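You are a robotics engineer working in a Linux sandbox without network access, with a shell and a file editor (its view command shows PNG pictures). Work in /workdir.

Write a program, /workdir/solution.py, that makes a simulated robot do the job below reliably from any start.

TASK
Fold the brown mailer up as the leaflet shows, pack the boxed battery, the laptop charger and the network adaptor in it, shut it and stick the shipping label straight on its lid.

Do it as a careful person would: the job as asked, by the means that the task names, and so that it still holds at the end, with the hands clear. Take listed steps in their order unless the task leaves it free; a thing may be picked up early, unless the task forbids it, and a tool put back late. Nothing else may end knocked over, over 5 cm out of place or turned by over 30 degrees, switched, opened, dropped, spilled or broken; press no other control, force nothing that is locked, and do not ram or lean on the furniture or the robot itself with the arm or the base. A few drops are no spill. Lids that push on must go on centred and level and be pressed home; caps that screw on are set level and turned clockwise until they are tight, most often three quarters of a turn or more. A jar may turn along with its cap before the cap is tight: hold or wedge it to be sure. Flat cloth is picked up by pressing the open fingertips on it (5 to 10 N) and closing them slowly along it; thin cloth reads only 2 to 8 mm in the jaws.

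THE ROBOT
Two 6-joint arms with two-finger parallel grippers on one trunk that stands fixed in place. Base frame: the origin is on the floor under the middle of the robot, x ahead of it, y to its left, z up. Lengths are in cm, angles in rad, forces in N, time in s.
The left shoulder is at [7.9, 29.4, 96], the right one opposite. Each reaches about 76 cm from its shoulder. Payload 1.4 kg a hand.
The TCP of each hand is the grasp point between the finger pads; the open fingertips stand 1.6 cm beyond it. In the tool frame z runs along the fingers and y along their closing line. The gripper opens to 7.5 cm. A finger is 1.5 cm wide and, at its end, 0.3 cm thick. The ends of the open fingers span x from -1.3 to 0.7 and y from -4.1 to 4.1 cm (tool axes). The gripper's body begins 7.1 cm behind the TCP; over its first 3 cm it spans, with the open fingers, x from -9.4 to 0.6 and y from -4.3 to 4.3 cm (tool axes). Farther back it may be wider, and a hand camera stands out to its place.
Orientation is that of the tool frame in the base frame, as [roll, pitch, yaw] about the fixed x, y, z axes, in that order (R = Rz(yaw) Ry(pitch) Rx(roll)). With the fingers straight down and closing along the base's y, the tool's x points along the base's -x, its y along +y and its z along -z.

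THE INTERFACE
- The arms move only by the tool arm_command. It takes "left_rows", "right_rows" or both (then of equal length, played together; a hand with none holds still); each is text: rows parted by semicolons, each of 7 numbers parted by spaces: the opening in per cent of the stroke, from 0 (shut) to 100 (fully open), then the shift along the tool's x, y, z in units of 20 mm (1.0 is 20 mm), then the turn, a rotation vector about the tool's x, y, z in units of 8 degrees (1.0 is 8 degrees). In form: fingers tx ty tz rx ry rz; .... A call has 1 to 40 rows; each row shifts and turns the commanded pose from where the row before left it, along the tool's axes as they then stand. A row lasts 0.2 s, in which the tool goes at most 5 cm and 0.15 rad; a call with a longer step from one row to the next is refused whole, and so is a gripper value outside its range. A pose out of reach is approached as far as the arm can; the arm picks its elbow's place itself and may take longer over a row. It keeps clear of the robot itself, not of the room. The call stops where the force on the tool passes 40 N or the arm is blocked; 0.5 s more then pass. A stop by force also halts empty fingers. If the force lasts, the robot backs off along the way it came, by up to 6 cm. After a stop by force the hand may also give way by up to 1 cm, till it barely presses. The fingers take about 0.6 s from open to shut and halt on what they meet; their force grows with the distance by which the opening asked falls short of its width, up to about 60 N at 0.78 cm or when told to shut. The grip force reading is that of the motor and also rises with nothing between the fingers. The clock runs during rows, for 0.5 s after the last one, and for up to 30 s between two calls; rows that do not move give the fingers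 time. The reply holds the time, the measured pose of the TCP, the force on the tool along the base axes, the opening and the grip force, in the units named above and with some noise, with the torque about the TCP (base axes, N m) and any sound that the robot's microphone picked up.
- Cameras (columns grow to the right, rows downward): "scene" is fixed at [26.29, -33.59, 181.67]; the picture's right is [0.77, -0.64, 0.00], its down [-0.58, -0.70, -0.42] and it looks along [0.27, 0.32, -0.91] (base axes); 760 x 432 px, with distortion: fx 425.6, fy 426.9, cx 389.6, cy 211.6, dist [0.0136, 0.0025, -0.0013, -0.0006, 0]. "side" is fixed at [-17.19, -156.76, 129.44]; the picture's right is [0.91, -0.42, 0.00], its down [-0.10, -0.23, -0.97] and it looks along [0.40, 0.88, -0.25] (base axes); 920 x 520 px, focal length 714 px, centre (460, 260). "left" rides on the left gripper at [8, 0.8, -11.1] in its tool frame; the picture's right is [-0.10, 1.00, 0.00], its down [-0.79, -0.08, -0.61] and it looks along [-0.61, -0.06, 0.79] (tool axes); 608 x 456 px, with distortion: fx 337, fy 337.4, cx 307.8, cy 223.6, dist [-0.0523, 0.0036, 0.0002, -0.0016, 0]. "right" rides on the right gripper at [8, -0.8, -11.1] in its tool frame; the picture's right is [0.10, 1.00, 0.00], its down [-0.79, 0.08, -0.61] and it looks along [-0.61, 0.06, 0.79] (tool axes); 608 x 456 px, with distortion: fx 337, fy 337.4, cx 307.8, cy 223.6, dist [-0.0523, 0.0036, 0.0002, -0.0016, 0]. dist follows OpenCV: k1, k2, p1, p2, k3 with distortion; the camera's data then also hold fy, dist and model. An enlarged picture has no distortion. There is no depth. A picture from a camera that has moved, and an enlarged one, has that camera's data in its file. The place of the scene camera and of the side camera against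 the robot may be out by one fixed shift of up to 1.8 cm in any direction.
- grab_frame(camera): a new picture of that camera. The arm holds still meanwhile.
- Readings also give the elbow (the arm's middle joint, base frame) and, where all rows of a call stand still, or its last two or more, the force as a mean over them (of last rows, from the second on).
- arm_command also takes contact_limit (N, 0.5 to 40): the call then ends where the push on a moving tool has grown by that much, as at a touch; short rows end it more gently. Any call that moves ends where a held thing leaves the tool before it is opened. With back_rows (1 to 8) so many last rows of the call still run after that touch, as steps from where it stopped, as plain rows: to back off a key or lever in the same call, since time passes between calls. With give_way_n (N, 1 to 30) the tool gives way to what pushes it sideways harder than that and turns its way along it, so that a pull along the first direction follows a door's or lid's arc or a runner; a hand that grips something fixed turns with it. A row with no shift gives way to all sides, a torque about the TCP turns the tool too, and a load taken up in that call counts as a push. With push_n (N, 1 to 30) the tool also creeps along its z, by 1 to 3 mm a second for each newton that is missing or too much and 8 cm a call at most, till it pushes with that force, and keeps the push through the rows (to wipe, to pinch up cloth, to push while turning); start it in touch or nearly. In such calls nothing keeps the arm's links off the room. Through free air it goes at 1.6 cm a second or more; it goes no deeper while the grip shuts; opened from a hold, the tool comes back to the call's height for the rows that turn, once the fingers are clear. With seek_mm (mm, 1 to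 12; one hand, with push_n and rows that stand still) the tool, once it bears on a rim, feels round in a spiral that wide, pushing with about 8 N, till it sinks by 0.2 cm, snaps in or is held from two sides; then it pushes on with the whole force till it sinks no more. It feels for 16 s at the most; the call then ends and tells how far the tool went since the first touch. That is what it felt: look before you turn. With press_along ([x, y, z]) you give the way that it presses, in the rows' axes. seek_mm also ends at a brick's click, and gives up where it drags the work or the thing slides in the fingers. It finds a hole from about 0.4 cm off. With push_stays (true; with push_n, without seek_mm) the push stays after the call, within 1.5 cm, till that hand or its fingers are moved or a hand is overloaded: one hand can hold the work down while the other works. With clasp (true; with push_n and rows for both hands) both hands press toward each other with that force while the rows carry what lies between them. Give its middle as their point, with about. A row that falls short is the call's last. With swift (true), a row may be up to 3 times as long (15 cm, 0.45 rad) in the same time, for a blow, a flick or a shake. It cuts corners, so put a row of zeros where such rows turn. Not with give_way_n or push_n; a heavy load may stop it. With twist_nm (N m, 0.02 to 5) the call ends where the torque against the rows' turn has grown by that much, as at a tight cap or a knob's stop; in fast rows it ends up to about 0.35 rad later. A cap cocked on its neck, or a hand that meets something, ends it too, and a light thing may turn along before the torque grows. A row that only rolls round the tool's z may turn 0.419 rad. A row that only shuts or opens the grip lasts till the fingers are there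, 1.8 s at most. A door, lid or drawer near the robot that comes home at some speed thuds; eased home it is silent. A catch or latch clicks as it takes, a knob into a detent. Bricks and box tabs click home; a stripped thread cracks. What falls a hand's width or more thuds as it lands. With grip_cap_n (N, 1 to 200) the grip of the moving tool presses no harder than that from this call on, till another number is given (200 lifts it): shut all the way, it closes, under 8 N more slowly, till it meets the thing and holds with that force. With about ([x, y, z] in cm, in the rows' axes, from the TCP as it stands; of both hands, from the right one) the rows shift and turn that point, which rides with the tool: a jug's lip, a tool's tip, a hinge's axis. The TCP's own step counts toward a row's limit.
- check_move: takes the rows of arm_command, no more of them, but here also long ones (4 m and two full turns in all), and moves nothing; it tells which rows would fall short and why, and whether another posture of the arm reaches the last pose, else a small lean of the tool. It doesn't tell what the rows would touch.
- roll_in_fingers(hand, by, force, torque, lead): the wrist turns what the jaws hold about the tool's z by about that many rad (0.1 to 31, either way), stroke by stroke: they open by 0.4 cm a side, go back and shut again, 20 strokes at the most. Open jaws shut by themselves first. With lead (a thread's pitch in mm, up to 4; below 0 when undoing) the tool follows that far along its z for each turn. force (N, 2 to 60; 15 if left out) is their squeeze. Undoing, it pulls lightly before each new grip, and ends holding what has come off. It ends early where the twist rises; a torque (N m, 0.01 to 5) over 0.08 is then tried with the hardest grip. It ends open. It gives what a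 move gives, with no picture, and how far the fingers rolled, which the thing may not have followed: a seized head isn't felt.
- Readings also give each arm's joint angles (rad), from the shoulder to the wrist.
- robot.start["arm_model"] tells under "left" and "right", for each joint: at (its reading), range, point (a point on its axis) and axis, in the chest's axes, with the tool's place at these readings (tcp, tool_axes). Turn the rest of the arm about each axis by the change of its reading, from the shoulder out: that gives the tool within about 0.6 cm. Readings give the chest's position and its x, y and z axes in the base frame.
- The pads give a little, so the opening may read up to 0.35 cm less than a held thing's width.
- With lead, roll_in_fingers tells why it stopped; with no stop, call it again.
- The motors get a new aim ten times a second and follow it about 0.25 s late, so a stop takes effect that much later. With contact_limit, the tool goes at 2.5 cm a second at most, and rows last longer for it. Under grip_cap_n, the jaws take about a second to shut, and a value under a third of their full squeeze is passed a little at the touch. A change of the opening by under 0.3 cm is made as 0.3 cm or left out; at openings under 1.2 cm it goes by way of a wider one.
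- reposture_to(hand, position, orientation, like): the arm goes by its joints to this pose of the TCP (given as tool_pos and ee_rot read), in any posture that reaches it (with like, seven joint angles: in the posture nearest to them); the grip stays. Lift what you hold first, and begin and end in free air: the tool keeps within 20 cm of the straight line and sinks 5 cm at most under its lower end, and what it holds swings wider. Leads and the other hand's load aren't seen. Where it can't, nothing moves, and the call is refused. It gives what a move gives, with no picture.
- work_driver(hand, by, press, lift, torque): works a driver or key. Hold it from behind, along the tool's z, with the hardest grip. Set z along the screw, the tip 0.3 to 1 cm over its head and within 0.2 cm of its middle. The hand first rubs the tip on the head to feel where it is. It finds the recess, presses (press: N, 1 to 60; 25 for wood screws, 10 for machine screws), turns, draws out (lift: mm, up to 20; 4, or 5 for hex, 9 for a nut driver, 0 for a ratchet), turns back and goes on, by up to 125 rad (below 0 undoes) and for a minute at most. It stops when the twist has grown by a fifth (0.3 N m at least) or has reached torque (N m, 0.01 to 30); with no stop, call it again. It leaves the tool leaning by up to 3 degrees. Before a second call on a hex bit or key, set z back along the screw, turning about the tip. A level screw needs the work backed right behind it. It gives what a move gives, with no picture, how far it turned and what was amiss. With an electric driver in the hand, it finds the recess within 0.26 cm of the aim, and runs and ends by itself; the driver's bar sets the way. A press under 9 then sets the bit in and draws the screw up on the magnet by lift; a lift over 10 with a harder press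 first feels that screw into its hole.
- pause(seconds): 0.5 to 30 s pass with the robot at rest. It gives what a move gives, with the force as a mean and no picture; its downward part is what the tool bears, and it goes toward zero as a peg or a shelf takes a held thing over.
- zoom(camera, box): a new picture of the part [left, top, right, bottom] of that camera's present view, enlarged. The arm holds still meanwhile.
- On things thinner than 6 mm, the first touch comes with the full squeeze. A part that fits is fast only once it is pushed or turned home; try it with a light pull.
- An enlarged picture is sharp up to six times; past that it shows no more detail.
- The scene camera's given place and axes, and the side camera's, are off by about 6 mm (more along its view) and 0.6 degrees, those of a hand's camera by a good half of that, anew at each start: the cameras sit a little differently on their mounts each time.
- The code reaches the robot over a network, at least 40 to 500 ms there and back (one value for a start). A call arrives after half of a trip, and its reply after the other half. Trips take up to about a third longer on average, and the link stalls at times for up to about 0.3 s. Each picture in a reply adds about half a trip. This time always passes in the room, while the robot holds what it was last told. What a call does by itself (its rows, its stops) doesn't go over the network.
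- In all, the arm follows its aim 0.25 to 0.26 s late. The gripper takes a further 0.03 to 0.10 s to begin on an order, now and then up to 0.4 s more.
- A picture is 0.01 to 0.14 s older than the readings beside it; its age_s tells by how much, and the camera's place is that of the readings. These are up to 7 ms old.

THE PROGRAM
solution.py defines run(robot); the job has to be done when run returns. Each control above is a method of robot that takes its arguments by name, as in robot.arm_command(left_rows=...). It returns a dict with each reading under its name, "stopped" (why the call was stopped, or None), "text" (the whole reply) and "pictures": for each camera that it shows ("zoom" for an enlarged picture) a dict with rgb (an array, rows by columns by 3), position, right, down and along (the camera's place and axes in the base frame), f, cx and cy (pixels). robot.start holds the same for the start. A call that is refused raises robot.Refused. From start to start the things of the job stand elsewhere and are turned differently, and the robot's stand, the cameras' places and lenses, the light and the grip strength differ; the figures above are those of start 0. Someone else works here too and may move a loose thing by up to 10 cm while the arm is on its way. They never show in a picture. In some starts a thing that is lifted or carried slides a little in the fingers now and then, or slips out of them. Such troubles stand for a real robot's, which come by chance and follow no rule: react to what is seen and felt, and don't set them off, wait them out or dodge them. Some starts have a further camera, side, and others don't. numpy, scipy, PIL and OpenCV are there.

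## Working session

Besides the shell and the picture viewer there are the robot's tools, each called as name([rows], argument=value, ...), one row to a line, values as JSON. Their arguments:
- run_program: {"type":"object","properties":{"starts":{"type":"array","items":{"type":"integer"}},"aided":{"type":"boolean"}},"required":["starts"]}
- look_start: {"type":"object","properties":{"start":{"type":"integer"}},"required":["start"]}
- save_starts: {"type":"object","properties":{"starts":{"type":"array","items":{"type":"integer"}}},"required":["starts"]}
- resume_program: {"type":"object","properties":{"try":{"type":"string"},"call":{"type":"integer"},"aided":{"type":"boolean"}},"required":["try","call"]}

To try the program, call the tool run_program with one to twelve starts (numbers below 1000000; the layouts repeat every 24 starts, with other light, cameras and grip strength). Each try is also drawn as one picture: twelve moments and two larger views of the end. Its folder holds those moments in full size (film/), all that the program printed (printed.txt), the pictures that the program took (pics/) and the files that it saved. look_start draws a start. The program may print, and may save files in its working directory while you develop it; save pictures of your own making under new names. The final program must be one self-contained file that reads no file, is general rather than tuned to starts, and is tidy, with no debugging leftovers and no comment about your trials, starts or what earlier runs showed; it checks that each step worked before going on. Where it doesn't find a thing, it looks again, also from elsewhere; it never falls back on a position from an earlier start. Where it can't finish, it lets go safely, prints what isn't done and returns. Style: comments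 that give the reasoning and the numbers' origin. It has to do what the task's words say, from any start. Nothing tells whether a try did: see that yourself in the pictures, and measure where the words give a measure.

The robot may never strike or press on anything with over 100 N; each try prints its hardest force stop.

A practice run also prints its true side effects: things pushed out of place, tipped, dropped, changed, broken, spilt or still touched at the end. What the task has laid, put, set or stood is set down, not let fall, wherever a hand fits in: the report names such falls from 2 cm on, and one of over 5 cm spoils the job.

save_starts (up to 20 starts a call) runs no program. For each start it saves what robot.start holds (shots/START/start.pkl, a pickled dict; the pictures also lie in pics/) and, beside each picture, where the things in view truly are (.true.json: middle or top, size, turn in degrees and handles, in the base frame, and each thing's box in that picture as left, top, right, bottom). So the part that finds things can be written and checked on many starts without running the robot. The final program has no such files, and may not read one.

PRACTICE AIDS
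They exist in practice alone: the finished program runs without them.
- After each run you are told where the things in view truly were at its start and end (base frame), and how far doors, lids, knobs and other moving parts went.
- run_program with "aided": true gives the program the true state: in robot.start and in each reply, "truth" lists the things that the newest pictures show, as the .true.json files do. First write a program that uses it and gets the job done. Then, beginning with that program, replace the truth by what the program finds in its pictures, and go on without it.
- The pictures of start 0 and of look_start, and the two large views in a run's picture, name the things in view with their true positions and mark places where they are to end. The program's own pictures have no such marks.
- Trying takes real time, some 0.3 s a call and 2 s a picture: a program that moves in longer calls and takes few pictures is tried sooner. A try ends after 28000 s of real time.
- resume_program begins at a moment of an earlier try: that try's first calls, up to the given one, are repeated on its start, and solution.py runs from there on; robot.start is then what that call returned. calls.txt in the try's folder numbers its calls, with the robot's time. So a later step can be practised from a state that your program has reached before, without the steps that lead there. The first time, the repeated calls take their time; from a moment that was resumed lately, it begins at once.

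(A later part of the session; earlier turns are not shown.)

```bash
cd /workdir; cat src/10_geom.py src/20_mailer.py src/25_body.py src/30_motion.py
```

```text
import copy
import heapq
import itertools
import math
import re

import cv2
import numpy as np
from scipy.spatial import ConvexHull
from scipy.spatial.distance import cdist
from scipy.spatial.transform import Rotation

# ---------------------------------------------------------------------------
# Geometry helpers. Lengths are in cm; poses are 4 x 4 matrices.
# ---------------------------------------------------------------------------
SIDES = ("left", "right")
OTHER = {"left": "right", "right": "left"}
UP = np.array([0.0, 0.0, 1.0])
rad = math.radians


class Trouble(Exception):
    """A step could not be done, or did not work."""


def unit(v):
    v = np.asarray(v, float)
    return v / np.linalg.norm(v)


def rot(vector):
    return cv2.Rodrigues(np.asarray(vector, float))[0]


def rotvec(R):
    return Rotation.from_matrix(R).as_rotvec()


def pose(R=None, p=(0, 0, 0)):
    T = np.eye(4)
    if R is not None:
        T[:3, :3] = R
    T[:3, 3] = p
    return T


def flat_pose(x, y, yaw, z=0.0):
    return pose(rot(UP * yaw), (x, y, z))


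def yaw_of(T):
    return math.atan2(T[1, 0], T[0, 0])


def inv(T):
    return pose(T[:3, :3].T, -T[:3, :3].T @ T[:3, 3])


def apply(T, points):
    return np.asarray(points, float) @ T[:3, :3].T + T[:3, 3]


def shifted(T, d):
    return pose(T[:3, :3], T[:3, 3] + np.asarray(d, float))


def about(point, turn):
    """The motion that turns everything about a point, by a rotation vector."""
    R = rot(turn)
    return pose(R, point - R @ point)


def blend(A, B, t):
    turn = rotvec(A[:3, :3].T @ B[:3, :3])
    return pose(A[:3, :3] @ rot(turn * t), A[:3, 3] * (1 - t) + B[:3, 3] * t)


def wrap(a):
    return (a + math.pi) % (2 * math.pi) - math.pi


def between(t, knots, rows):
    """Rows of numbers, given at some knots, interpolated at t."""
    return np.array([np.interp(t, knots, column) for column in np.transpose(rows)])


def frame(z, x):
    """Tool axes with the fingers along z and the tool's x as near to x as that allows."""
    z = unit(z)
    y = unit(np.cross(z, x))
    return np.column_stack([np.cross(y, z), y, z])


def cheapest_route(nodes, weights, passable):
    """A* from the first node to the second through any of the others; legs are only checked when they matter."""
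    cost = cdist(np.multiply(nodes, weights), np.multiply(nodes, weights))
    heap, reached = [(0.0, 0.0, [0])], set()
    while heap:
        _, spent, route = heapq.heappop(heap)
        i = route[-1]
        if i in reached or (i and not passable(nodes[route[-2]], nodes[i])):
            continue
        if i == 1:
            return [nodes[j] for j in route]
        reached.add(i)
        for j in set(range(len(nodes))) - reached:
            heapq.heappush(heap, (spent + cost[i, j] + cost[j, 1], spent + cost[i, j] + 1, route + [j]))
    return None


def adjust(residuals, x, prior, sigma, scale, rounds=3):
    """Robust Gauss-Newton fit with Gaussian priors; gives the values and their standard deviations."""
    for _ in range(rounds):
        r = residuals(x)
        J = np.column_stack([(residuals(x + d) - r) * 1e3 for d in np.diag(sigma) * 1e-3])
        # Neighbours along an edge share their errors, so each point counts as being three times as noisy.
        w = 1 / (1 + (r / scale) ** 2) / (3 * scale) ** 2
        A = J.T @ (J * w[:, None]) + np.eye(len(x))
        x = x - sigma * np.linalg.solve(A, J.T @ (w * r) + (x - prior) / sigma)
    return x, sigma * np.sqrt(np.diag(np.linalg.inv(A)))


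class Slab:
    """A convex outline in its own x-y plane, as thick above that plane as below it.
    Everything on the table is modelled as parts: pairs of a slab and its pose."""

    def __init__(self, outline, thickness):
        hull = ConvexHull(outline)
        self.outline, half = hull.points[hull.vertices], thickness / 2
        sides = np.resize(np.insert(hull.equations, 2, 0, axis=1), (12, 4))
        self.planes = np.vstack([sides, [[0, 0, 1, -half], [0, 0, -1, -half]]])
        self.corners = np.array([(*p, z) for z in (-half, half) for p in self.outline])
        rim, along = [], []
        for a, b in zip(self.outline, np.roll(self.outline, -1, 0)):
            n = math.ceil(np.linalg.norm(b - a) / 0.7)
            rim += [(*(a + (b - a) * (i + 0.5) / n), 0) for i in range(n)]
            along += [(*unit(b - a), 0)] * n
        self.rim, self.along = np.array(rim), np.array(along)
        self.rims = np.vstack([self.rim - UP * half, self.rim + UP * half])


def block(length, width, height):
    return Slab(np.array([(-1, -1), (1, -1), (1, 1), (-1, 1)]) * (length / 2, width / 2), height)


def planes_of(parts):
    return np.array([slab.planes @ inv(T) for slab, T in parts], np.float32)


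def gaps(balls, planes):
    """How far each ball (x, y, z, radius) stays from the nearest of some parts."""
    heights = planes[..., :3] @ balls[:, :3].T.astype(np.float32) + planes[..., 3:]
    beside, above = np.maximum(heights[:, :12].max(1), 0), np.maximum(heights[:, 12:].max(1), 0)
    return np.hypot(beside, above).min(0) - balls[:, 3]


def first_hit(origin, rays, planes):
    """At which multiple of its length each ray first meets a part."""
    rate = planes[..., :3] @ rays.T.astype(np.float32) + np.float32(1e-9)
    t = -(planes[..., :3] @ np.float32(origin) + planes[..., 3])[..., None] / rate
    enter, leave = np.where(rate < 0, t, 0).max(1), np.where(rate > 0, t, np.inf).min(1)
    return np.where(enter < leave, enter, np.inf).min(0)


# ---------------------------------------------------------------------------
# Arm kinematics: robot.start["arm_model"] turned back to zero readings. The
# left arm's joints 1, 5 and 6 count the other way round; here both arms use
# the right arm's signs, and joint 5 is counted from its middle.
# ---------------------------------------------------------------------------
SHOULDER = {"left": np.array([6.0, 30.0, 96.0]), "right": np.array([6.0, -30.0, 96.0])}
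LINKS = np.array([[0, 0, 0], [2.0, 0, 0], [0, 0, 26.4], [-6.0, 0, 24.5], [0, 0, 7.4], [0, 0, 0]])
JOINT_AXES = np.array([[0, 0, 1], [0, 1, 0], [0, 1, 0], [0, 1, 0], [1, 0, 0], [0, 0, 1]], float)
WRIST_TO_TCP = np.array([4.4, 0.0, 16.63])
JOINT_LOW = np.array([-2.58, -1.536, 0.035, -1.536, -1.536, -2.059])
JOINT_HIGH = np.array([2.58, 2.059, 3.054, 1.536, 1.536, 2.059])


def chain(side, q):
    """The frames of the six links and, last, of the tool."""
    T, frames = pose(p=SHOULDER[side]), []
    for link, axis, angle in zip(LINKS, JOINT_AXES, q):
        T = T @ pose(rot(axis * angle), link)
        frames.append(T)
    return frames + [T @ pose(p=WRIST_TO_TCP)]


def solve_arm(side, T):
    """Elbow-up joint angles for a tool pose, and how much room (rad) the tightest joint has left."""
    w = T[:3, 3] - T[:3, :3] @ WRIST_TO_TCP - SHOULDER[side]
    q1 = math.atan2(w[1], w[0])
    c, s = math.cos(q1), math.sin(q1)
    M = np.array([[c, s, 0], [-s, c, 0], [0, 0, 1]]) @ T[:3, :3]
    q5 = -math.asin(min(1.0, max(-1.0, M[1, 2])))
    pitch = math.atan2(M[0, 2], M[2, 2]) % (2 * math.pi)
    q6 = math.atan2(M[1, 0], M[1, 1])
    r = math.hypot(w[0], w[1]) - LINKS[1, 0] - LINKS[4, 2] * math.sin(pitch)
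    h = w[2] - LINKS[4, 2] * math.cos(pitch)
    upper, fore = LINKS[2, 2], math.hypot(LINKS[3, 0], LINKS[3, 2])
    bend = (r * r + h * h - upper ** 2 - fore ** 2) / (2 * upper * fore)
    elbow = math.acos(min(1.0, max(-1.0, bend)))
    q2 = math.atan2(r, h) - math.atan2(fore * math.sin(elbow), upper + fore * math.cos(elbow))
    q3 = elbow - math.atan2(LINKS[3, 0], LINKS[3, 2])
    q = np.array([q1, q2, q3, pitch - q2 - q3, q5, q6])
    # A nearly straight elbow counts as a limit too: there the arm has no reach to spare.
    return q, min((q - JOINT_LOW).min(), (JOINT_HIGH - q).min(), (0.97 - bend) * 3)


# ---------------------------------------------------------------------------
# The mailer. Its own frame lies on the table under the middle of its bottom
# panel: X along its length, Y from the front wall to the lid, Z up. Outlines
# are those of the flat die-cut blank, measured in enlarged pictures.
# ---------------------------------------------------------------------------
TABLE_Z = 74.0
BOARD = 0.3


def mirrored(points):
    return [(-x, y) for x, y in points[::-1]]


def both_halves(points):
    return points + mirrored(points)


def die_line():
    """name -> (parent, point on the crease, its axis, outline); a positive turn folds a panel up.
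    The bottom counts as hinged to the table, since it tips up about the back crease when the lid weighs it down."""
    panels = {
        "bottom": (None, (0, 4.9), (-1, 0), both_halves([(10.32, -4.9), (10.32, 4.9)])),
        "front": ("bottom", (0, -4.9), (-1, 0), both_halves([(9.98, -12.12), (9.98, -4.9)])),
        "back": ("bottom", (0, 4.9), (1, 0), both_halves([(9.98, 4.9), (9.98, 12.2)])),
        "lid": ("back", (0, 12.2), (1, 0), both_halves([(9.22, 12.2), (9.22, 21.68)])),
        "flap": ("lid", (0, 21.68), (1, 0), both_halves(
            [(8.68, 21.68), (8.68, 26.15), (8.52, 26.98), (8.05, 27.67), (7.33, 28.14), (6.5, 28.3)])),
    }
    ear = [(9.98, 5.23), (13.94, 5.23), (14.35, 5.64), (14.35, 10.36), (11.87, 11.83), (9.98, 11.98)]
    ends = {
        "front ear": ("front", 9.98, [(x, -y) for x, y in ear[::-1]]),
        "back ear": ("back", 9.98, ear),
        "outer": ("bottom", 10.32, [(10.32, -4.9), (10.8, -5.02), (17.62, -5.02), (17.62, 5.02),
                                    (10.8, 5.02), (10.32, 4.9)]),
        "top": ("outer", 17.62, [(17.62, -4.62), (18.31, -4.62), (18.31, 4.62), (17.62, 4.62)]),
        "inner": ("top", 18.31, [(18.31, -4.62), (25.22, -4.32), (25.22, 4.32), (18.31, 4.62)]),
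        "wing": ("lid", 9.22, [(9.22, 12.46), (10.24, 12.56), (11.28, 12.93), (12.34, 13.47), (13.4, 14.27),
                               (14.42, 15.23), (15.48, 16.48), (15.48, 18.77), (9.22, 21.0)]),
    }
    for name, (parent, x, outline) in ends.items():
        for side, s in (("left", -1), ("right", 1)):
            up = parent if parent in panels else side + " " + parent
            panels[side + " " + name] = (up, (s * x, 0), (0, -s), outline if s > 0 else mirrored(outline))
    return panels


PANELS = die_line()
CREASES = list(PANELS)
SLABS = {name: Slab(panel[3], BOARD) for name, panel in PANELS.items()}


def panel_frames(angles):
    """Where each panel's flat coordinates lie in the mailer's frame, for crease angles in degrees."""
    frames = {None: pose(p=(0, 0, BOARD / 2))}
    for name in CREASES:
        parent, point, axis, _ = PANELS[name]
        frames[name] = frames[parent] @ about(np.array([*point, 0.0]), np.array([*axis, 0.0]) * rad(angles.get(name, 0)))
    del frames[None]
    return frames


def mailer_parts(B, angles):
    return [(SLABS[name], B @ T) for name, T in panel_frames(angles).items()]


# ---------------------------------------------------------------------------
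# The other things; each has its frame under its middle
# ---------------------------------------------------------------------------
ITEM_SIZES = {"battery": (16.4, 5.6, 1.7), "charger": (9.2, 4.4, 2.3), "adaptor": (6.6, 2.6, 1.6)}
ITEM_SLABS = {name: block(*size) for name, size in ITEM_SIZES.items()}
# The label's frame lies in its middle; it juts out from the feeder toward -Y, as far as the peel edge.
LABEL = block(7.6, 7.6, 0.04)
FEEDER = block(12.0, 11.8, 7.5)
LABEL_Z = TABLE_Z + 7.5


def item_parts(name, T):
    return [(ITEM_SLABS[name], T @ pose(p=UP * ITEM_SIZES[name][2] / 2))]


def feeder_parts(L):
    return [(FEEDER, L @ pose(p=(0, 4.5, -3.75))), (LABEL, L)]


# ---------------------------------------------------------------------------
# The robot's shape as balls (x, y, z, radius), for keeping clear of things
# ---------------------------------------------------------------------------
def ball_row(a, b, radius, gap=None):
    a, b = np.array(a, float), np.array(b, float)
    n = math.ceil(np.linalg.norm(b - a) / (gap or radius)) + 1
    return np.column_stack([np.linspace(a, b, n), np.full(n, radius)])


def finger_balls():
    """One finger with its pad at y = 0: a triangular plate that thickens toward the hand."""
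    rows = []
    for z in (1.45, 1.0, 0.5, 0.0, -0.6, -1.2, -2.0, -2.8, -3.6, -4.4, -5.3):
        r = np.interp(z, (-5.7, -1.2, 1.6), (2.5, 0.7, 0.3)) / 2
        back = np.interp(z, (-5.5, -3.9, 1.6), (-9.4, -5.5, -0.5))
        rows.append(ball_row((0.65 - r, r, z), (back + r, r, z), r, max(0.6, 1.5 * r)))
    return np.vstack(rows)


FINGER = finger_balls()
PALM = np.vstack([ball_row((-0.6, y, -7.6), (-8.2, y, -7.6), 1.35, 1.9) for y in (-3.1, -1.0, 1.0, 3.1)]
                 + [ball_row((-4.4, 0, -10.5), (-4.4, 0, -14.5), 3.2, 2.0),
                    ball_row((-8.6, 0, -9.8), (-8.6, 0, -10.2), 1.5),
                    ball_row((-1.0, 0, -11.5), (7.0, 0, -11.5), 0.8, 1.2)])


def hand_balls(side, opening):
    """In the tool's frame; opening in per cent."""
    one = FINGER + (0, opening * 0.0375, 0, 0)
    camera = [[8.5, 0.8 if side == "left" else -0.8, -11.6, 2.0]]
    return np.vstack([one, one * (1, -1, 1, 1), PALM, camera])


def placed(T, balls):
    return np.column_stack([apply(T, balls[:, :3]), balls[:, 3]])


WRIST = np.vstack([ball_row((0, 0, -1.5), (0, 0, 0), 3.4), ball_row((-3.0, 0, 0), (-7.0, 0, 0), 3.3)])
WRIST_LINK = np.vstack([ball_row((0, -1.5, 0), (0, 1.5, 0), 3.8), ball_row((-2.5, 0, 2.0), (-4.5, 0, 5.0), 3.0)])
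FOREARM = ball_row((-6.0, 0, 3.0), (-6.0, 0, 22.0), 3.4)


UPPER_ARM = ball_row((0, 0, 0), (0, 0, 26.4), 5.5)


def arm_balls(side, q, hand):
    """Hand (given in the tool's frame), wrist and forearm in the base frame."""
    frames = chain(side, q)
    wrist = pose(frames[3][:3, :3], frames[4][:3, 3])
    return np.vstack([placed(frames[6], hand), placed(wrist, WRIST),
                      placed(frames[3], WRIST_LINK), placed(frames[2], FOREARM)])


def gap_between(a, b):
    return (cdist(a[:, :3], b[:, :3]) - a[:, 3:] - b[:, 3]).min()


def gap_to_trunk(balls):
    """The slab that carries the arms and the arms' feet, as large as check_move takes them."""
    x, y, z, r = balls.T
    slab = np.hypot(np.maximum(x - 16, 0), np.maximum(np.maximum(z - 86, 78 - z), 0))
    foot = np.hypot(np.maximum(np.hypot(x - 6, abs(y) - 30) - 13, 0), np.maximum(np.maximum(z - 94, 80 - z), 0))
    return (np.minimum(slab, foot) - r).min()


# ---------------------------------------------------------------------------
# Moving the arms. Their joints are springs, so a push is made by commanding
# each joint past its place by the torque wanted over its stiffness.
# ---------------------------------------------------------------------------
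STIFFNESS = np.array([80.0, 80.0, 80.0, 10.0, 10.0, 10.0])  # N m/rad, from the tool's give against the table
TIP = np.array([0.0, 0.0, 1.6])
STROKE = 0.075  # cm of opening for one per cent
NO_PUSH = np.zeros(6)
LEVERS = np.array([45.0, 45.0, 35.0, 22.0, 18.0, 12.0])  # about how many cm the hand goes for a radian of each joint


def jacobian(side, q):
    """Metres that the fingertips move, and hundredths of a radian that they turn, for a radian of each joint."""
    frames = chain(side, q)
    tip = apply(frames[-1], TIP)
    axes = np.array([F[:3, :3] @ axis for F, axis in zip(frames, JOINT_AXES)])
    return np.hstack([np.cross(axes, [tip - F[:3, 3] for F in frames[:6]]), axes]).T / 100


def wrench(T, force, point):
    """A force at a point of the tool, as a force at the fingertips and a moment (N cm)."""
    return np.concatenate([force, np.cross(T[:3, :3] @ (point - TIP), force)])


class Calibration:
    """How an arm truly stands: zero errors of its joints, a small tilt and shift of its foot,
    and the seat of its camera. The spreads follow the errors that the robot's description names."""
    SPREAD = np.array([rad(2)] * 6 + [rad(0.7)] * 2 + [0.7] * 3 + [rad(0.25)] * 3 + [0.2] * 3)

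    def __init__(self, side, x=np.zeros(17)):
        self.side, self.x, self.offsets = side, x, x[:6]
        self.foot = shifted(about(SHOULDER[side], [x[6], x[7], 0]), x[8:11])
        self.seat = pose(rot(x[11:14]), x[14:17])

    def true_pose(self, reading):
        return self.foot @ chain(self.side, solve_arm(self.side, reading)[0] + self.offsets)[-1]

    def camera_pose(self, reading, given):
        return self.true_pose(reading) @ inv(reading) @ given @ self.seat

    def solve(self, T):
        """Joint angles for a true pose, and the room that is left there and at the command for it."""
        q, room = solve_arm(self.side, T)
        return q, min(room, solve_arm(self.side, inv(self.foot) @ T)[1])

    def command(self, T, push):
        q = solve_arm(self.side, inv(self.foot) @ T)[0] - self.offsets
        if push.any():
            q = q + jacobian(self.side, q).T @ push / STIFFNESS
        return chain(self.side, np.clip(q, JOINT_LOW + 0.02, JOINT_HIGH - 0.02))[-1]


class Halted(Trouble):
    """The robot ended a move early."""


class Arms:
    """A waypoint is a true tool pose, or a tuple of that, a push (N; None for none) and perhaps an opening (%)."""

    def __init__(self, robot):
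        self.robot, self.reply, self.clicked = robot, robot.start, False
        self.astray = set()  # arms whose commanded pose is no longer known exactly
        self.cal = {s: Calibration(s) for s in SIDES}
        self.cmd = {s: self.reading(s) for s in SIDES}
        self.aim = dict(self.cmd)
        self.push = {s: NO_PUSH for s in SIDES}
        self.opening = {s: min(self.width(s) / STROKE, 100) for s in SIDES}

    def reading(self, side):
        R = Rotation.from_euler("xyz", self.reply[side + "_ee_rot"]).as_matrix()
        return pose(R, self.reply[side + "_tool_pos"])

    def at(self, side):
        return self.cal[side].true_pose(self.reading(side))

    def lag(self, side, tip=TIP):
        """From where a point of the tool is to where it should be."""
        return apply(self.aim[side], tip) - apply(self.at(side), tip)

    def width(self, side):
        return self.reply[side + "_gripper_width"]

    def calibrate(self, side, cal):
        self.cal[side] = cal
        self.aim[side] = cal.true_pose(self.cmd[side])

    def note(self, reply):
        self.reply = reply
        self.clicked |= bool(re.search("heard.*click", reply["text"]))

    def wait(self, seconds):
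        self.note(self.robot.pause(seconds=seconds))

    def anchor(self, side):
        """Rows are steps from the last command, which is unknown after a stop; this names an absolute pose again."""
        T = self.cmd[side] = self.reading(side)
        self.astray.discard(side)
        try:
            self.note(self.robot.reposture_to(hand=side, position=T[:3, 3].tolist(),
                                              orientation=Rotation.from_matrix(T[:3, :3]).as_euler("xyz").tolist()))
        except self.robot.Refused:
            pass

    def relax(self, side):
        self.anchor(side)
        self.aim[side], self.push[side] = self.cal[side].true_pose(self.cmd[side]), NO_PUSH

    def steps(self, side, waypoints, speed, opening=None):
        """Waypoints cut up into (pose, push, opening) for each row of 0.2 s."""
        out, A, F = [], self.aim[side], self.push[side]
        g = self.opening[side] if opening is None else opening
        for waypoint in waypoints:
            B, G, h = (*waypoint, g)[:3] if isinstance(waypoint, tuple) else (waypoint, None, g)
            G = NO_PUSH if G is None else np.concatenate([G, np.zeros(6 - len(G))])
            n = math.ceil(max(np.linalg.norm(B[:3, 3] - A[:3, 3]) / (speed * 0.2), np.linalg.norm((G - F)[:3]) / 2.5,
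                              np.linalg.norm(rotvec(A[:3, :3].T @ B[:3, :3])) / min(0.13, 0.03 + speed * 0.01),
                              abs(h - g) / 12, 1) - 1e-6)
            out += [(blend(A, B, t), F + (G - F) * t, g + (h - g) * t) for t in np.arange(1, n + 1) / n]
            A, F, g = B, G, h
        return out

    def send(self, todo, options):
        """One call with as many of the steps as fit; gives the number of the step that each row belongs to."""
        rows, owners = {s: [] for s in todo[0]}, []
        for side in self.astray.intersection(rows):
            self.anchor(side)
        for k, step in enumerate(todo):
            goals = {s: self.cal[s].command(T, push) for s, (T, push, _) in step.items()}
            # The interface takes 40 rows of up to 5 cm and 0.15 rad.
            n = math.ceil(max(max(np.linalg.norm(D[:3, 3]) / 4.5, np.linalg.norm(rotvec(D[:3, :3])) / 0.14, 1)
                              for D in (inv(self.cmd[s]) @ goal for s, goal in goals.items())))
            if owners and len(owners) + n > 40:
                break
            for s, goal in goals.items():
                for left in range(n, 0, -1):
                    D = inv(self.cmd[s]) @ blend(self.cmd[s], goal, 1 / left)
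                    row = [np.clip(step[s][2], 0, 100), *(D[:3, 3] / 2.0), *(rotvec(D[:3, :3]) / rad(8))]
                    rows[s].append(" ".join("%.5f" % v for v in row))
                    self.cmd[s] = self.cmd[s] @ D
                self.cmd[s] = goal
                self.aim[s], self.push[s], self.opening[s] = step[s]
            owners += [k] * n
        self.note(self.robot.arm_command(**{s + "_rows": ";".join(r) for s, r in rows.items()}, **options))
        return owners

    def play(self, plans, carrying=False, **options):
        todo = [{s: plan[min(k, len(plan) - 1)] for s, plan in plans.items()}
                for k in range(max(map(len, plans.values())))]
        while todo:
            owners = self.send(todo, options)
            # The robot trims rows that come near its own body. A little of that does no harm to the soft arm's work.
            trimmed = [float(cm) for cm in re.findall(r"short by ([\d.]+) cm", self.reply["text"])]
            self.astray.update(plans if trimmed else ())
            stopped = self.reply["stopped"] or ("a row fell short" if max(trimmed, default=0) > 1.5 else None)
            if not stopped:
                todo = todo[owners[-1] + 1:]
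            elif "left the tool" in stopped and not carrying:
                # The robot takes a panel that springs off a finger for a lost load. Both arms then stand
                # where they stopped, so the idle one has to take up its push again.
                row = re.search(r"row (\d+)", stopped)
                done = owners[min(int(row.group(1)), len(owners)) - 1 if row else -1]
                idle = {s: (self.aim[s], self.push[s], self.opening[s]) for s in SIDES}
                todo = [{**idle, **step} for step in todo[done:]]
                self.cmd = {s: self.reading(s) for s in SIDES}
            else:
                for s in SIDES:
                    self.relax(s)
                raise Halted(stopped)

    def move(self, side, waypoints, speed=15, opening=None, **options):
        self.play({side: self.steps(side, waypoints, speed, opening)}, **options)

    def move_both(self, waypoints_of, speed=15, opening=None):
        self.play({s: self.steps(s, waypoints_of(s), speed, opening) for s in SIDES})

    def set_opening(self, side, opening, rows=3, **options):
        self.move(side, [(self.aim[side], self.push[side])] * rows, opening=opening, **options)

    def settle(self, side, **options):
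        """Take out the arm's sag and the lag from its friction; gives the push that does it."""
        for _ in range(2):
            lag = self.lag(side)
            if np.linalg.norm(lag) > 0.15:
                self.move(side, [(self.aim[side], self.push[side][:3] + lag * (2, 2, 3.5))] * 2, **options)
        return self.push[side][:3]

    def balls(self, side):
        """Where the arm is now."""
        return arm_balls(side, solve_arm(side, self.at(side))[0], hand_balls(side, self.width(side) / STROKE))
```

```bash
cd /workdir; cat src/40_cell.py src/50_hand.py src/56_place.py src/90_run.py
```

```text
# ---------------------------------------------------------------------------
# The work cell: what is known to lie where, looking at it, and getting round it
# ---------------------------------------------------------------------------
def home_pose(side, y=36):
    """High up in front of the arm's own shoulder, where it hides little of the table."""
    return pose(frame([0.2, 0, -1], [-1, 0, 0]), (27, y if side == "left" else -y, 97))


class Cell:
    def __init__(self, robot):
        self.robot, self.arms = robot, Arms(robot)
        self.rng = np.random.default_rng(0)
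        self.overhead = View(robot.start["pictures"]["scene"])
        self.overhead_error = np.zeros(6)
        self.table = (20.0, 90.0, -60.0, 60.0)  # least and greatest x and y
        self.B, self.angles = None, dict.fromkeys(CREASES, 0.0)
        self.items, self.label, self.leaflet = {}, None, []
        self.packed = []
        self.pinching, self.pinched = None, None  # the hand that holds the mailer, and by which panel
        self.holding = None  # the hand that carries an item
        self.needs = []  # pairs of a side and a pose at the mailer that the present step calls for

    # ----- pictures -----
    def overhead_pose(self, given, error):
        return shifted(about(given[:3, 3], error[:3]), error[3:]) @ given

    def mask_robot(self, view, own=None):
        for side in SIDES:
            upper = placed(chain(side, solve_arm(side, self.arms.at(side))[0])[1], UPPER_ARM)
            view.hide(np.vstack([self.arms.balls(side), upper]) + (0, 0, 0, 0.1 if side == own else 0.8))
        if own:
            view.clear[max(0, round(view.c[1] + 0.31 * view.f[1])):] = 0  # the gripper's rails
        return view

    def look_down(self, points=None):
        """A picture from the scene camera, enlarged to these points."""
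        if points is None:
            view = View(self.robot.grab_frame(camera="scene")["pictures"]["scene"])
        else:
            pixels = self.overhead.project(points, self.overhead_pose(self.overhead.T, self.overhead_error))
            low = np.clip(pixels.min(0) - 8, 0, self.overhead.size - 40)
            high = np.clip(pixels.max(0) + 8, low + 40, self.overhead.size)
            view = View(self.robot.zoom(camera="scene", box=[*low.tolist(), *high.tolist()])["pictures"]["zoom"])
        view.given, view.whole = view.T, points is None
        view.T = self.overhead_pose(view.given, self.overhead_error)
        return self.mask_robot(view)

    def look_from(self, side):
        """A picture from a hand's camera, once the arm has come to rest."""
        self.arms.wait(0.5)
        view = View(self.robot.grab_frame(camera=side)["pictures"][side])
        view.given, view.reading, view.whole = view.T, self.arms.reading(side), False
        view.T = self.arms.cal[side].camera_pose(view.reading, view.given)
        return self.mask_robot(view, side)

    def peer(self, side, eye, target):
        """A hand's picture of a point from about this place, or None if the arm can't get there."""
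        gap, best = self.clearance(side, 0), (1.5, None)
        for roll in np.radians(np.arange(0, 360, 20)):
            # What the fingers leave free of the picture lies 24 degrees off their direction.
            R = frame(target - eye, UP) @ rot(UP * roll) @ rot([0, rad(24), 0])
            T = pose(R, eye - R @ (8, 0, -11.1))
            q, room = self.arms.cal[side].solve(T)
            worth = min(15 * room, gap(q) - 2, 4) + 0.3 * abs(math.cos(roll))
            if room > 0.1 and worth > best[0]:
                best = (worth, T)
        if best[1] is not None:
            self.go(side, best[1], 0, margin=3, speed=25)
            return self.look_from(side)

    # ----- keeping clear -----
    def fixtures(self):
        return self.leaflet + ([] if self.label is None else feeder_parts(self.label))

    def obstacles(self, without=()):
        parts = self.fixtures() + [(FEEDER, pose())]  # a stand-in on the floor, so that there is always one
        if "label" in without:
            parts = [part for part in parts if part[0] is not LABEL]
        if self.B is not None and "mailer" not in without:
            parts += mailer_parts(self.B, self.angles)
        return planes_of(parts + [p for name, T in self.items.items() if name not in without for p in item_parts(name, T)])

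    def clearance(self, side, opening, without=(), load=None, working=False):
        """A function that tells how far the arm stays from everything, given its joint angles.
        At work the fingertips may touch the table, gaps near them count for more, and the other arm is left out."""
        planes, other = self.obstacles(without), self.arms.balls(OTHER[side])
        hand = np.vstack([hand_balls(side, opening)] + ([] if load is None else [load]))
        from_tips = np.linalg.norm(np.abs(hand[:, :3] - TIP) - (0, opening * STROKE / 2, 0), axis=1)
        from_tips = np.pad(from_tips, (0, len(WRIST) + len(WRIST_LINK) + len(FOREARM)), constant_values=99)
        weight = 1 / np.clip(from_tips / 8, 0.3, 1) if working else 1

        def gap(q):
            balls = arm_balls(side, q, hand)
            _, y, z, r = balls.T
            table = z - r - TABLE_Z + 9 * working * (from_tips < 2)
            # Walls and furniture may stand right beside the table.
            room = 6 + min((y - r).min() - self.table[2], self.table[3] - (y + r).max())
            return min((np.minimum(gaps(balls, planes), table) * weight).min(), gap_to_trunk(balls) + 1, room,
                       np.inf if working else gap_between(balls, other) - 2)
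        return gap

    def rater(self, side, opening, without=()):
        """A function that rates working poses by their least margin (cm; 1 rad to a joint's end counts as 15)."""
        gap = self.clearance(side, opening, without, working=True)

        def rate(poses):
            solved = [self.arms.cal[side].solve(T) for T in poses]
            room = 15 * min(room for _, room in solved)
            return room if room < 0 else min(room, *(gap(q) for q, _ in solved))
        return rate

    def go(self, side, T, opening=None, margin=2.5, speed=22, without=(), load=None):
        """Through free air to a pose, along straight lines in joint space, which never leave the arm's reach."""
        opening = self.arms.opening[side] if opening is None else opening
        gap, start = self.clearance(side, opening, without, load), self.arms.aim[side]
        ends = [solve_arm(side, E)[0] for E in (start, T)]
        if solve_arm(side, T)[1] < 0:
            raise Trouble("the %s hand can't reach its work" % side)
        tight = [gap(q) for q in ends]

        def free(q):
            # Close to either end the way may be as narrow as that end is.
            return gap(q) > min(margin, *(g - 0.3 + 0.15 * np.linalg.norm((q - e) * LEVERS) for g, e in zip(tight, ends)))

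        def line(a, b, step):
            return np.linspace(a, b, math.ceil(np.linalg.norm((b - a) * LEVERS) / step) + 1)[1:]

        nodes = list(ends)
        for E, d in itertools.product((start, T), (3, 7, 14)):
            for way in (UP, -E[:3, 2], UP - E[:3, 2], (-1, 0, 1), (0, 1 if side == "left" else -1, 0.5)):
                nodes.append(solve_arm(side, shifted(E, unit(way) * d))[0])
        nodes.append(solve_arm(side, home_pose(side))[0])
        route = None
        for extra in (0, 80):
            nodes += [nodes[self.rng.integers(len(nodes))] + self.rng.normal(0, 8, 6) / LEVERS for _ in range(extra)]
            nodes = ends + [q for q in nodes[2:] if solve_arm(side, chain(side, q)[-1])[1] > 0.1 and free(q)]
            route = route or cheapest_route(nodes, LEVERS, lambda a, b: all(map(free, line(a, b, 1.5))))
        if route is None:
            raise Trouble("the %s hand finds no free way" % side)
        waypoints = []
        for a, b in zip(route, route[1:]):
            # The arm cuts corners, so it rests for a row at each.
            waypoints += [chain(side, q)[-1] for q in (*line(a, b, speed * 0.19), b)]
        self.arms.move(side, waypoints + [T], speed, opening, carrying=load is not None)
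        if np.linalg.norm(self.arms.lag(side)) > 3:
            self.arms.relax(side)
            raise Halted("the %s hand did not get where it was sent" % side)

    def go_home(self, side):
        if np.linalg.norm(self.arms.aim[side] - home_pose(side)) > 0.1:
            self.go(side, home_pose(side), speed=25)

    def back_off(self):
        """After trouble: let go of everything, and draw both hands out along their fingers and away."""
        self.pinching = None
        for side in SIDES:
            for _ in range(3):
                try:
                    if self.holding == side:
                        self.holding, T = None, self.arms.aim[side]
                        if self.arms.width(side) > 1:
                            down = UP * (TABLE_Z + 0.7 - apply(T, TIP)[2])
                            self.arms.move(side, [shifted(T, down)], 3, contact_limit=12)
                    if self.arms.aim[side][2, 3] < TABLE_Z + 21:
                        self.arms.move(side, [self.arms.at(side)], 6)
                        if self.arms.width(side) > 0.15:
                            self.arms.set_opening(side, min(self.arms.width(side) / STROKE + 15, 100))
                        T = self.arms.aim[side]
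                        self.arms.move(side, [shifted(T, -T[:3, 2] * 3), shifted(T, UP * 2 - T[:3, 2] * 6)], 6)
                    self.go_home(side)
                    break
                except Trouble:
                    continue
        self.angles["bottom"] = max(self.angles["back"], 0) * self.lid_lies_flat()

    def lid_lies_flat(self):
        """Let go, the mailer rests on its lid, the heavier half, until the back wall stands at some 45 degrees."""
        return self.angles["back"] < 45


# ---------------------------------------------------------------------------
# Working at the mailer. It is symmetric, so every move is written for the
# right hand in the mailer's frame and is mirrored for the left one. The leans
# come from a search for the most room between hand, panels and joint limits.
# ---------------------------------------------------------------------------
MIRROR, FLIP = np.diag([-1.0, 1, 1, 1]), np.diag([1.0, -1, 1, 1])
X, Y = np.eye(3)[:2]
UPRIGHT = {"front": 89, "back": 89}


def axes(tx, ty, az):
    """A lean: the fingers point down, swung tx degrees toward +X and ty toward +Y;
    the camera stands toward the front (az = 0), the right (90) or the left (-90)."""
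    return rot([rad(ty), -rad(tx), 0]) @ frame(-UP, [math.sin(rad(az)), -math.cos(rad(az)), 0])


def tool(point, lean, tip=TIP):
    """The tool's pose that brings a point of it, by default the fingertips, to a point."""
    R = axes(*lean) if np.ndim(lean) == 1 else lean
    return pose(R, point - R @ tip)


def one_finger(point, lean, opening, toward):
    """The same for the pad of the finger that stands toward a direction."""
    return tool(point, lean, TIP + Y * opening * STROKE / 2 * np.sign(tool(point, lean)[:3, 1] @ toward))


def on_panel(name, point, angles):
    return apply(panel_frames(angles)[name], point)


def mirror(side, T):
    return T if side == "right" else MIRROR @ T @ FLIP


class Hand:
    def __init__(self, cell, side):
        self.cell, self.arms, self.side = cell, cell.arms, side

    @property
    def other(self):
        return Hand(self.cell, OTHER[self.side])

    @property
    def aim(self):
        return mirror(self.side, inv(self.cell.B) @ self.arms.aim[self.side])

    @property
    def at(self):
        return mirror(self.side, inv(self.cell.B) @ self.arms.at(self.side))

    def lag(self, tip=TIP):
        return apply(self.aim, tip) - apply(self.at, tip)

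    def own(self, part):
        return self.side + " " + part

    def placed(self, waypoint):
        if not isinstance(waypoint, tuple):
            return self.cell.B @ mirror(self.side, waypoint)
        T, push, *opening = waypoint
        if push is not None:
            push = np.reshape(push, (-1, 3))
            push = push * (1 if self.side == "right" else np.array([[-1, 1, 1], [1, -1, -1]])[:len(push)])
            push = (push @ self.cell.B[:3, :3].T).ravel()
        return (self.placed(T), push, *opening)

    def move(self, waypoints, speed=15, opening=None, **options):
        self.arms.move(self.side, [self.placed(w) for w in waypoints], speed, opening, **options)

    def go(self, T, opening, **options):
        if solve_arm(self.side, self.placed(T))[1] < 0:
            self.cell.needs.append((self.side, T))  # the next try begins by making room for it
        self.cell.go(self.side, self.placed(T), opening, **options)

    def set_opening(self, opening, rows=3, **options):
        self.arms.set_opening(self.side, opening, rows, **options)

    def draw_off(self, step, speed=12):
        """Take the push off, then step away."""
        self.move([self.aim, shifted(self.aim, step)], speed)

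    def leave(self, step):
        self.draw_off(step)
        self.cell.go_home(self.side)

    def press(self, T, force, opening=0, above=UP * 4):
        """Hold the card down on the table with the fingertips."""
        if self.arms.push[self.side].any():
            if np.linalg.norm(self.aim - T) < 3:
                return
            self.draw_off(UP * 4)
        self.go(shifted(T, above), opening, margin=1.5)
        self.move([shifted(T, UP * 1.2), T, (T, -force * UP)], 6)


class Fold:
    """Turning a crease with fingertips that bear on one point of a panel beyond it. The moment (N cm) is what
    the crease resists with at a right angle. Card springs back to about 0.57 of the angle it was bent to."""

    def __init__(self, crease, panel, point, leans, moment, rest=(), tip=TIP):
        self.crease, self.panel, self.point, self.leans, self.tip = crease, panel, point, leans, tip
        self.rest = dict(rest)
        _, pivot, axis, _ = PANELS[crease]
        self.force = moment / abs(np.cross([*axis, 0], np.subtract(point, [*pivot, 0]))[2])

    def frame(self, angle):
        return panel_frames({**self.rest, self.crease: angle})[self.panel]

    def pose(self, angle):
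        point = apply(self.frame(angle), self.point)
        point[2] = max(point[2], 0.25)
        return tool(point, between(angle, list(self.leans), list(self.leans.values())), self.tip)

    def at(self, angle, effort):
        return self.pose(angle), self.frame(angle)[:3, 2] * self.force * effort

    def sweep(self, *marks):
        """Waypoints every 6 degrees through marks of (angle, share of the moment)."""
        return [self.at(*mark) for a, b in zip(marks, marks[1:])
                for mark in np.linspace(a, b, int(abs(b[0] - a[0]) / 6) + 2)]

    def lead(self, hand, first, last, efforts, most=14):
        """A sweep in stages, each of which adds to the push what the hand lagged behind in the one before."""
        extra = np.zeros(3)

        def pushed(angle):
            T, push = self.at(angle, np.interp(angle, *efforts))
            push = push + self.frame(angle)[:3, :3] @ extra
            return T, push * min(1, most / np.linalg.norm(push))

        stages = np.linspace(first, last, math.ceil(abs(last - first) / 15) + 1)
        for a, b in zip(stages, stages[1:]):
            for attempt in range(3):
                hand.move([pushed(c) for c in (np.linspace(a, b, 4)[1:] if attempt == 0 else [b])], 8)
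                lag = hand.lag(self.tip) @ self.frame(b)[:3, :3]
                extra += 2 * (lag - np.clip(lag, -0.15, 0.15))
                if np.linalg.norm(lag) < 0.6:
                    break


def until(cell, what, done, attempt, look, tries=3):
    """Do a step, look at what came of it, and do it again if need be."""
    for count in range(tries):
        try:
            if count and cell.needs:
                make_room(cell, cell.needs)
            attempt(count)
        except Trouble as trouble:
            note("again", what, trouble)
            cell.back_off()
            inspect(cell, ["front", "back", "lid"])
        look()
        if done():
            return
    raise Trouble("could not " + what)


def fold_until(cell, what, least, others, attempt):
    """The same for a step that has to leave some creases at no less than some angles, and may move others."""
    until(cell, what, lambda: all(cell.angles[name] >= angle for name, angle in least.items()), attempt,
          lambda: inspect(cell, [*least, *others]), 4)


# ---------------------------------------------------------------------------
# Making room: before each step the mailer is brought to a place where the
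# hands can do that step, and the items are moved out of their way
# ---------------------------------------------------------------------------
PIVOT = pose(p=(0, 3, 0))  # the blank needs the least room when it turns about this point
NOTCH = np.array([12.9, 12.55, 0.1])  # between a back ear and a wing, where the gap is 2.6 cm wide
SIGNS = ((1, -1), (-1, 1))  # which of the two notches the left and the right hand take
MOST_LEAD = 0.3  # a rubber fingertip that is pushed over the table digs in once it is 17 degrees ahead of its wrist


def low_rim(angles):
    rim = rim_of(mailer_parts(pose(), angles))[::2]
    return rim[rim[:, 2] < 9]


def work_balls(cell, B, needs):
    """The arms at the poses that a step needs (pairs of a side and a pose), and their room to the joints' ends."""
    solved = [(side, *cell.arms.cal[side].solve(B @ mirror(side, T))) for side, T in needs]
    return (np.vstack([arm_balls(side, q, hand_balls(side, 20)) for side, q, _ in solved]),
            15 * min(room for _, _, room in solved))


def best_place(cell, needs, lenience=0.0):
    """The place with the best margins for a step, and what it is worth; the present one if that is nearly as good."""
    floor, planes, rim = Floor(cell, cell.fixtures()), planes_of(cell.fixtures()), low_rim(cell.angles)

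    def worth(B):
        # The front crease has to lie on the table. A finger that starts just off the table would catch on its edge.
        margin = min(floor.gap(apply(B, rim)), floor.inside(apply(B, [(-10, -4.9, 0), (10, -4.9, 0)])) + 1.5)
        if cell.angles["front"] < 10:
            margin = min(margin, abs(floor.inside(apply(B, (0, -12.9, 0)))) + 0.6)
        if margin > 0:
            balls, room = work_balls(cell, B, needs)
            margin = min(margin, room, gap_to_trunk(balls) + 1.5, gaps(balls, planes).min())
        return min(margin, 3) - 0.02 * np.linalg.norm((level(B) - (41, 0, -math.pi / 2)) * (1, 1, 20))

    here = worth(cell.B)
    if here > 2 - lenience:
        return cell.B, here
    places = [flat_pose(x, y, rad(yaw), TABLE_Z) for x in np.arange(36, 46, 1.5) for y in np.arange(-10, 18, 2.5)
              for yaw in range(-110, -64, 7)]
    best = max(places, key=worth)
    return (cell.B, here) if here > worth(best) - 0.7 - lenience else (best, worth(best))


def notches(B, signs):
    return {side: apply(B, NOTCH * (sign, 1, 1)) for side, sign in zip(SIDES, signs)}


def slide_path(cell, goal):
    """Closely spaced poses that take the mailer to the goal, past the feeder and the leaflet."""
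    floor, rim, flat = Floor(cell, cell.fixtures()), low_rim(cell.angles), cell.lid_lies_flat()
    start, end = level(cell.B @ PIVOT), level(goal @ PIVOT)

    def pose_at(node):
        return flat_pose(*node, TABLE_Z) @ inv(PIVOT)

    def reach(B, signs):
        return max(np.linalg.norm((tip - SHOULDER[side])[:2]) for side, tip in notches(B, signs).items())

    def margin(node):
        B = pose_at(node)
        least = min(floor.gap(apply(B, rim)), floor.inside(apply(B, (0, 6 * flat, 0))) - 2)
        if not flat:
            return least
        tips = np.array(list(notches(B, SIGNS[0]).values()))
        return min(least, floor.inside(tips) - 0.5, floor.gap(tips) - 3, 66 - min(reach(B, signs) for signs in SIGNS))

    def line(a, b):
        return np.linspace(a, b, math.ceil(np.linalg.norm((b - a)[:2]) / 1.4 + abs(b - a)[2] / 0.09) + 1)[1:]

    def lead(a, b):
        """The sine of the greatest angle by which a finger would be ahead of its wrist, for want of reach."""
        poses, leads = [pose_at(node) for node in (a, *line(a, b))], [0]
        for A, B in zip(poses, poses[1:] if flat else []):
            signs = min(SIGNS, key=lambda signs: reach(B, signs))
            for side, tip in notches(B, signs).items():
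                way = unit(tip - notches(A, signs)[side] + 1e-6)
                leads.append(trailing(cell, side, tip, way, 0)[:3, 2] @ way)
        return max(leads)

    turn = wrap(end[2] - start[2])
    for wanted, turn, most in itertools.product((2.5, 1.2, 0.4), (turn, turn - math.copysign(2 * math.pi, turn)), (MOST_LEAD, 1)):
        end[2] = start[2] + turn
        tight = [margin(start), margin(end)]

        def free(node):
            return margin(node) > min(wanted, *(g - 0.6 + 0.1 * np.linalg.norm((node - e) * (1, 1, 15))
                                                for g, e in zip(tight, (start, end))))

        spots = [np.array([x, y, start[2] + turn * t]) for x in range(36, 57, 4) for y in range(-12, 13, 4)
                 for t in np.linspace(0, 1, 2 + int(abs(turn) / 0.7))]
        route = cheapest_route([start, end] + list(filter(free, spots)), (1, 1, 15),
                               lambda a, b: all(map(free, line(a, b))) and lead(a, b) < most)
        if route:
            return [cell.B] + [pose_at(node) for a, b in zip(route, route[1:]) for node in line(a, b)]
    raise Trouble("there is no room to slide the mailer")


def slide_blank(cell, path):
    """The fingertips of both hands stand in the blank's two notches and take it along, as far as they can reach."""
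    best = ((1, 0), None)
    for signs in SIGNS:
        options = {side: [] for side in SIDES}
        for side, turn in itertools.product(SIDES, (0, 45, -45, 90, -90)):
            rate, points = cell.rater(side, 0, ["mailer"]), np.array([notches(B, signs)[side] for B in path])
            ways = [unit(points[min(k + 2, len(path) - 1)] - points[max(k - 2, 0)] + 1e-6) for k in range(len(path))]
            poses = [trailing(cell, side, point, way, turn) for point, way in zip(points, ways)]
            options[side].append((poses, ways, [rate([T]) for T in poses],
                                  [arm_balls(side, solve_arm(side, T)[0], hand_balls(side, 0))[::2] for T in poses]))
        for left, right in itertools.product(*options.values()):
            apart = [gap_between(a, b) - 6 for a, b in zip(left[3], right[3])]
            margins = np.minimum.accumulate(np.min([left[2], right[2], apart], 0))
            # A short stroke can't build up much force, even if a finger digs in.
            leads = np.max([[T[:3, 2] @ way for T, way in zip(*option[:2])] for option in (left, right)], 0)
            count = int(min((margins > 0.8).sum(), max((np.maximum.accumulate(leads) < MOST_LEAD + 0.01).sum(), 5)))
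            if (count, margins[count - 1]) > best[0]:
                best = ((count, margins[count - 1]), {s: list(zip(*o[:2]))[:count] for s, o in zip(SIDES, (left, right))})
    (count, _), track = best
    if count < 2:
        raise Trouble("the hands can't reach the blank")
    note("slide", count, len(path), "%.1f" % best[0][1])
    arms, blank = cell.arms, mailer_parts(cell.B, cell.angles)
    for side in SIDES:
        cell.go(side, shifted(track[side][0][0], UP * 4), 0)
    if cell.look_down(corners_of(blank)).agreement(blank, "card", 0.7)[1] > 0.4:
        arms.move_both(lambda s: [shifted(track[s][0][0], UP)], 5)
        level_push = {s: arms.settle(s) * (1, 1, 0) for s in SIDES}
        arms.move_both(lambda s: [(track[s][0][0], level_push[s] - UP * force) for force in (0, 6)], 5)
        [say(Hand(cell, s), "down") for s in SIDES]
        cell.B = path[count // 2]  # the best guess, should the move be cut short
        # They have to bear on the table, or they would ride over the card. The push ahead makes up for their drag.
        arms.move_both(lambda s: [(T, 4 * (way - UP)) for T, way in track[s] + track[s][-1:] * 2], 8)
        cell.B = path[count - 1]
        [say(Hand(cell, s), "slid") for s in SIDES]
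        arms.move_both(lambda s: [arms.at(s), shifted(arms.at(s), UP * 5)], 6)
    for side in SIDES:
        cell.go_home(side)


def slide_by_wall(cell, path, side):
    hand = Hand(cell, side)
    pinch(hand)
    held = on_front_wall(88)
    cell.arms.move(side, [B @ mirror(side, shifted(held, UP * 0.2)) for B in path + path[-1:] * 2], 8)
    cell.B = path[-1]
    hand.move([(held, -15 * UP)])


def make_room(cell, needs, holder=None):
    cell.needs, slides = needs, 0
    for _ in range(16):
        # A slide ends within about 1 cm and 4 degrees, so there is no use in asking for the very best place.
        goal, worth = best_place(cell, needs, 0.4 * min(slides, 3))
        if goal is not cell.B or worth < 1.5: note("place", pp(cell.B), "->", pp(goal), "%.1f" % worth)
        path = [goal] if goal is cell.B else slide_path(cell, goal)
        balls = work_balls(cell, goal, needs)[0]
        swept = [(slab, B @ T) for B in path for slab, T in mailer_parts(pose(), cell.angles) if T[2, 3] < 9]
        busy = Floor(cell, swept, balls[balls[:, 2] - balls[:, 3] < TABLE_Z + 3.5])
        in_the_way = [name for name, T in cell.items.items() if busy.gap(rim_of(item_parts(name, T))) < 1.2]
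        try:
            if in_the_way:
                unpinch(cell)
                name = max(in_the_way, key=lambda name: ease_of_picking(cell, name, cell.items[name]) > 0)
                note("aside", name, pp(cell.items[name]))
                put_aside(cell, name, busy, goal)
                locate(cell, name)
                continue
            if goal is cell.B:
                return
            slides += 1
            if cell.lid_lies_flat():
                if any(cell.arms.push[side].any() for side in SIDES):
                    cell.back_off()
                    inspect(cell, [])
                slide_blank(cell, path)
            else:
                slide_by_wall(cell, path, cell.pinching or holder or "left")
        except Trouble as trouble:
            note("again", trouble)
            cell.back_off()
            for name in set(ITEM_SIZES) - set(cell.packed):
                locate(cell, name)
        inspect(cell, [])
    raise Trouble("could not make room for the hands")


# ---------------------------------------------------------------------------
# The job
# ---------------------------------------------------------------------------
def get_ready(cell):
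    for tries_left in (2, 1, 0):
        try:
            look_round(cell)
            calibrate(cell)
            # With the scene camera put right, everything is measured again.
            return look_round(cell)
        except Trouble as trouble:
            note("again", trouble)
            if not tries_left:
                raise
            cell.back_off()


def fold_in_ears(cell):
    fold_ears(cell, Hand(cell, "left"), ("front", "back"))
    fold_ears(cell, Hand(cell, "right"), ("back", "front"))


def fold_ends(cell):
    """A locked end makes the mailer too stiff to get under the other one, so both are raised first."""
    for side in ("right", "left"):
        raise_end(cell, Hand(cell, side))
    for side in ("left", "right"):
        roll_end(cell, Hand(cell, side))


def pack_all(cell):
    open_wide(cell)
    for name in BERTHS:
        pack(cell, name)


STEPS = {"find the things": get_ready, "fold up the front and back walls": fold_walls, "fold in the ears": fold_in_ears,
         "fold and lock the end walls": fold_ends, "pack the three items": pack_all, "shut the mailer": close_up,
         "stick on the label": stick_label}


def run(robot):
    cell, todo = Cell(robot), list(STEPS)
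    try:
        while todo:
            STEPS[todo[0]](cell)
            del todo[0]
    except (Trouble, robot.Refused) as trouble:
        print("Stopped: %s. Not done: %s." % (trouble, "; ".join(todo)))
        cell.back_off()
    else:
        print("The mailer is folded, packed, shut and labelled.")
```

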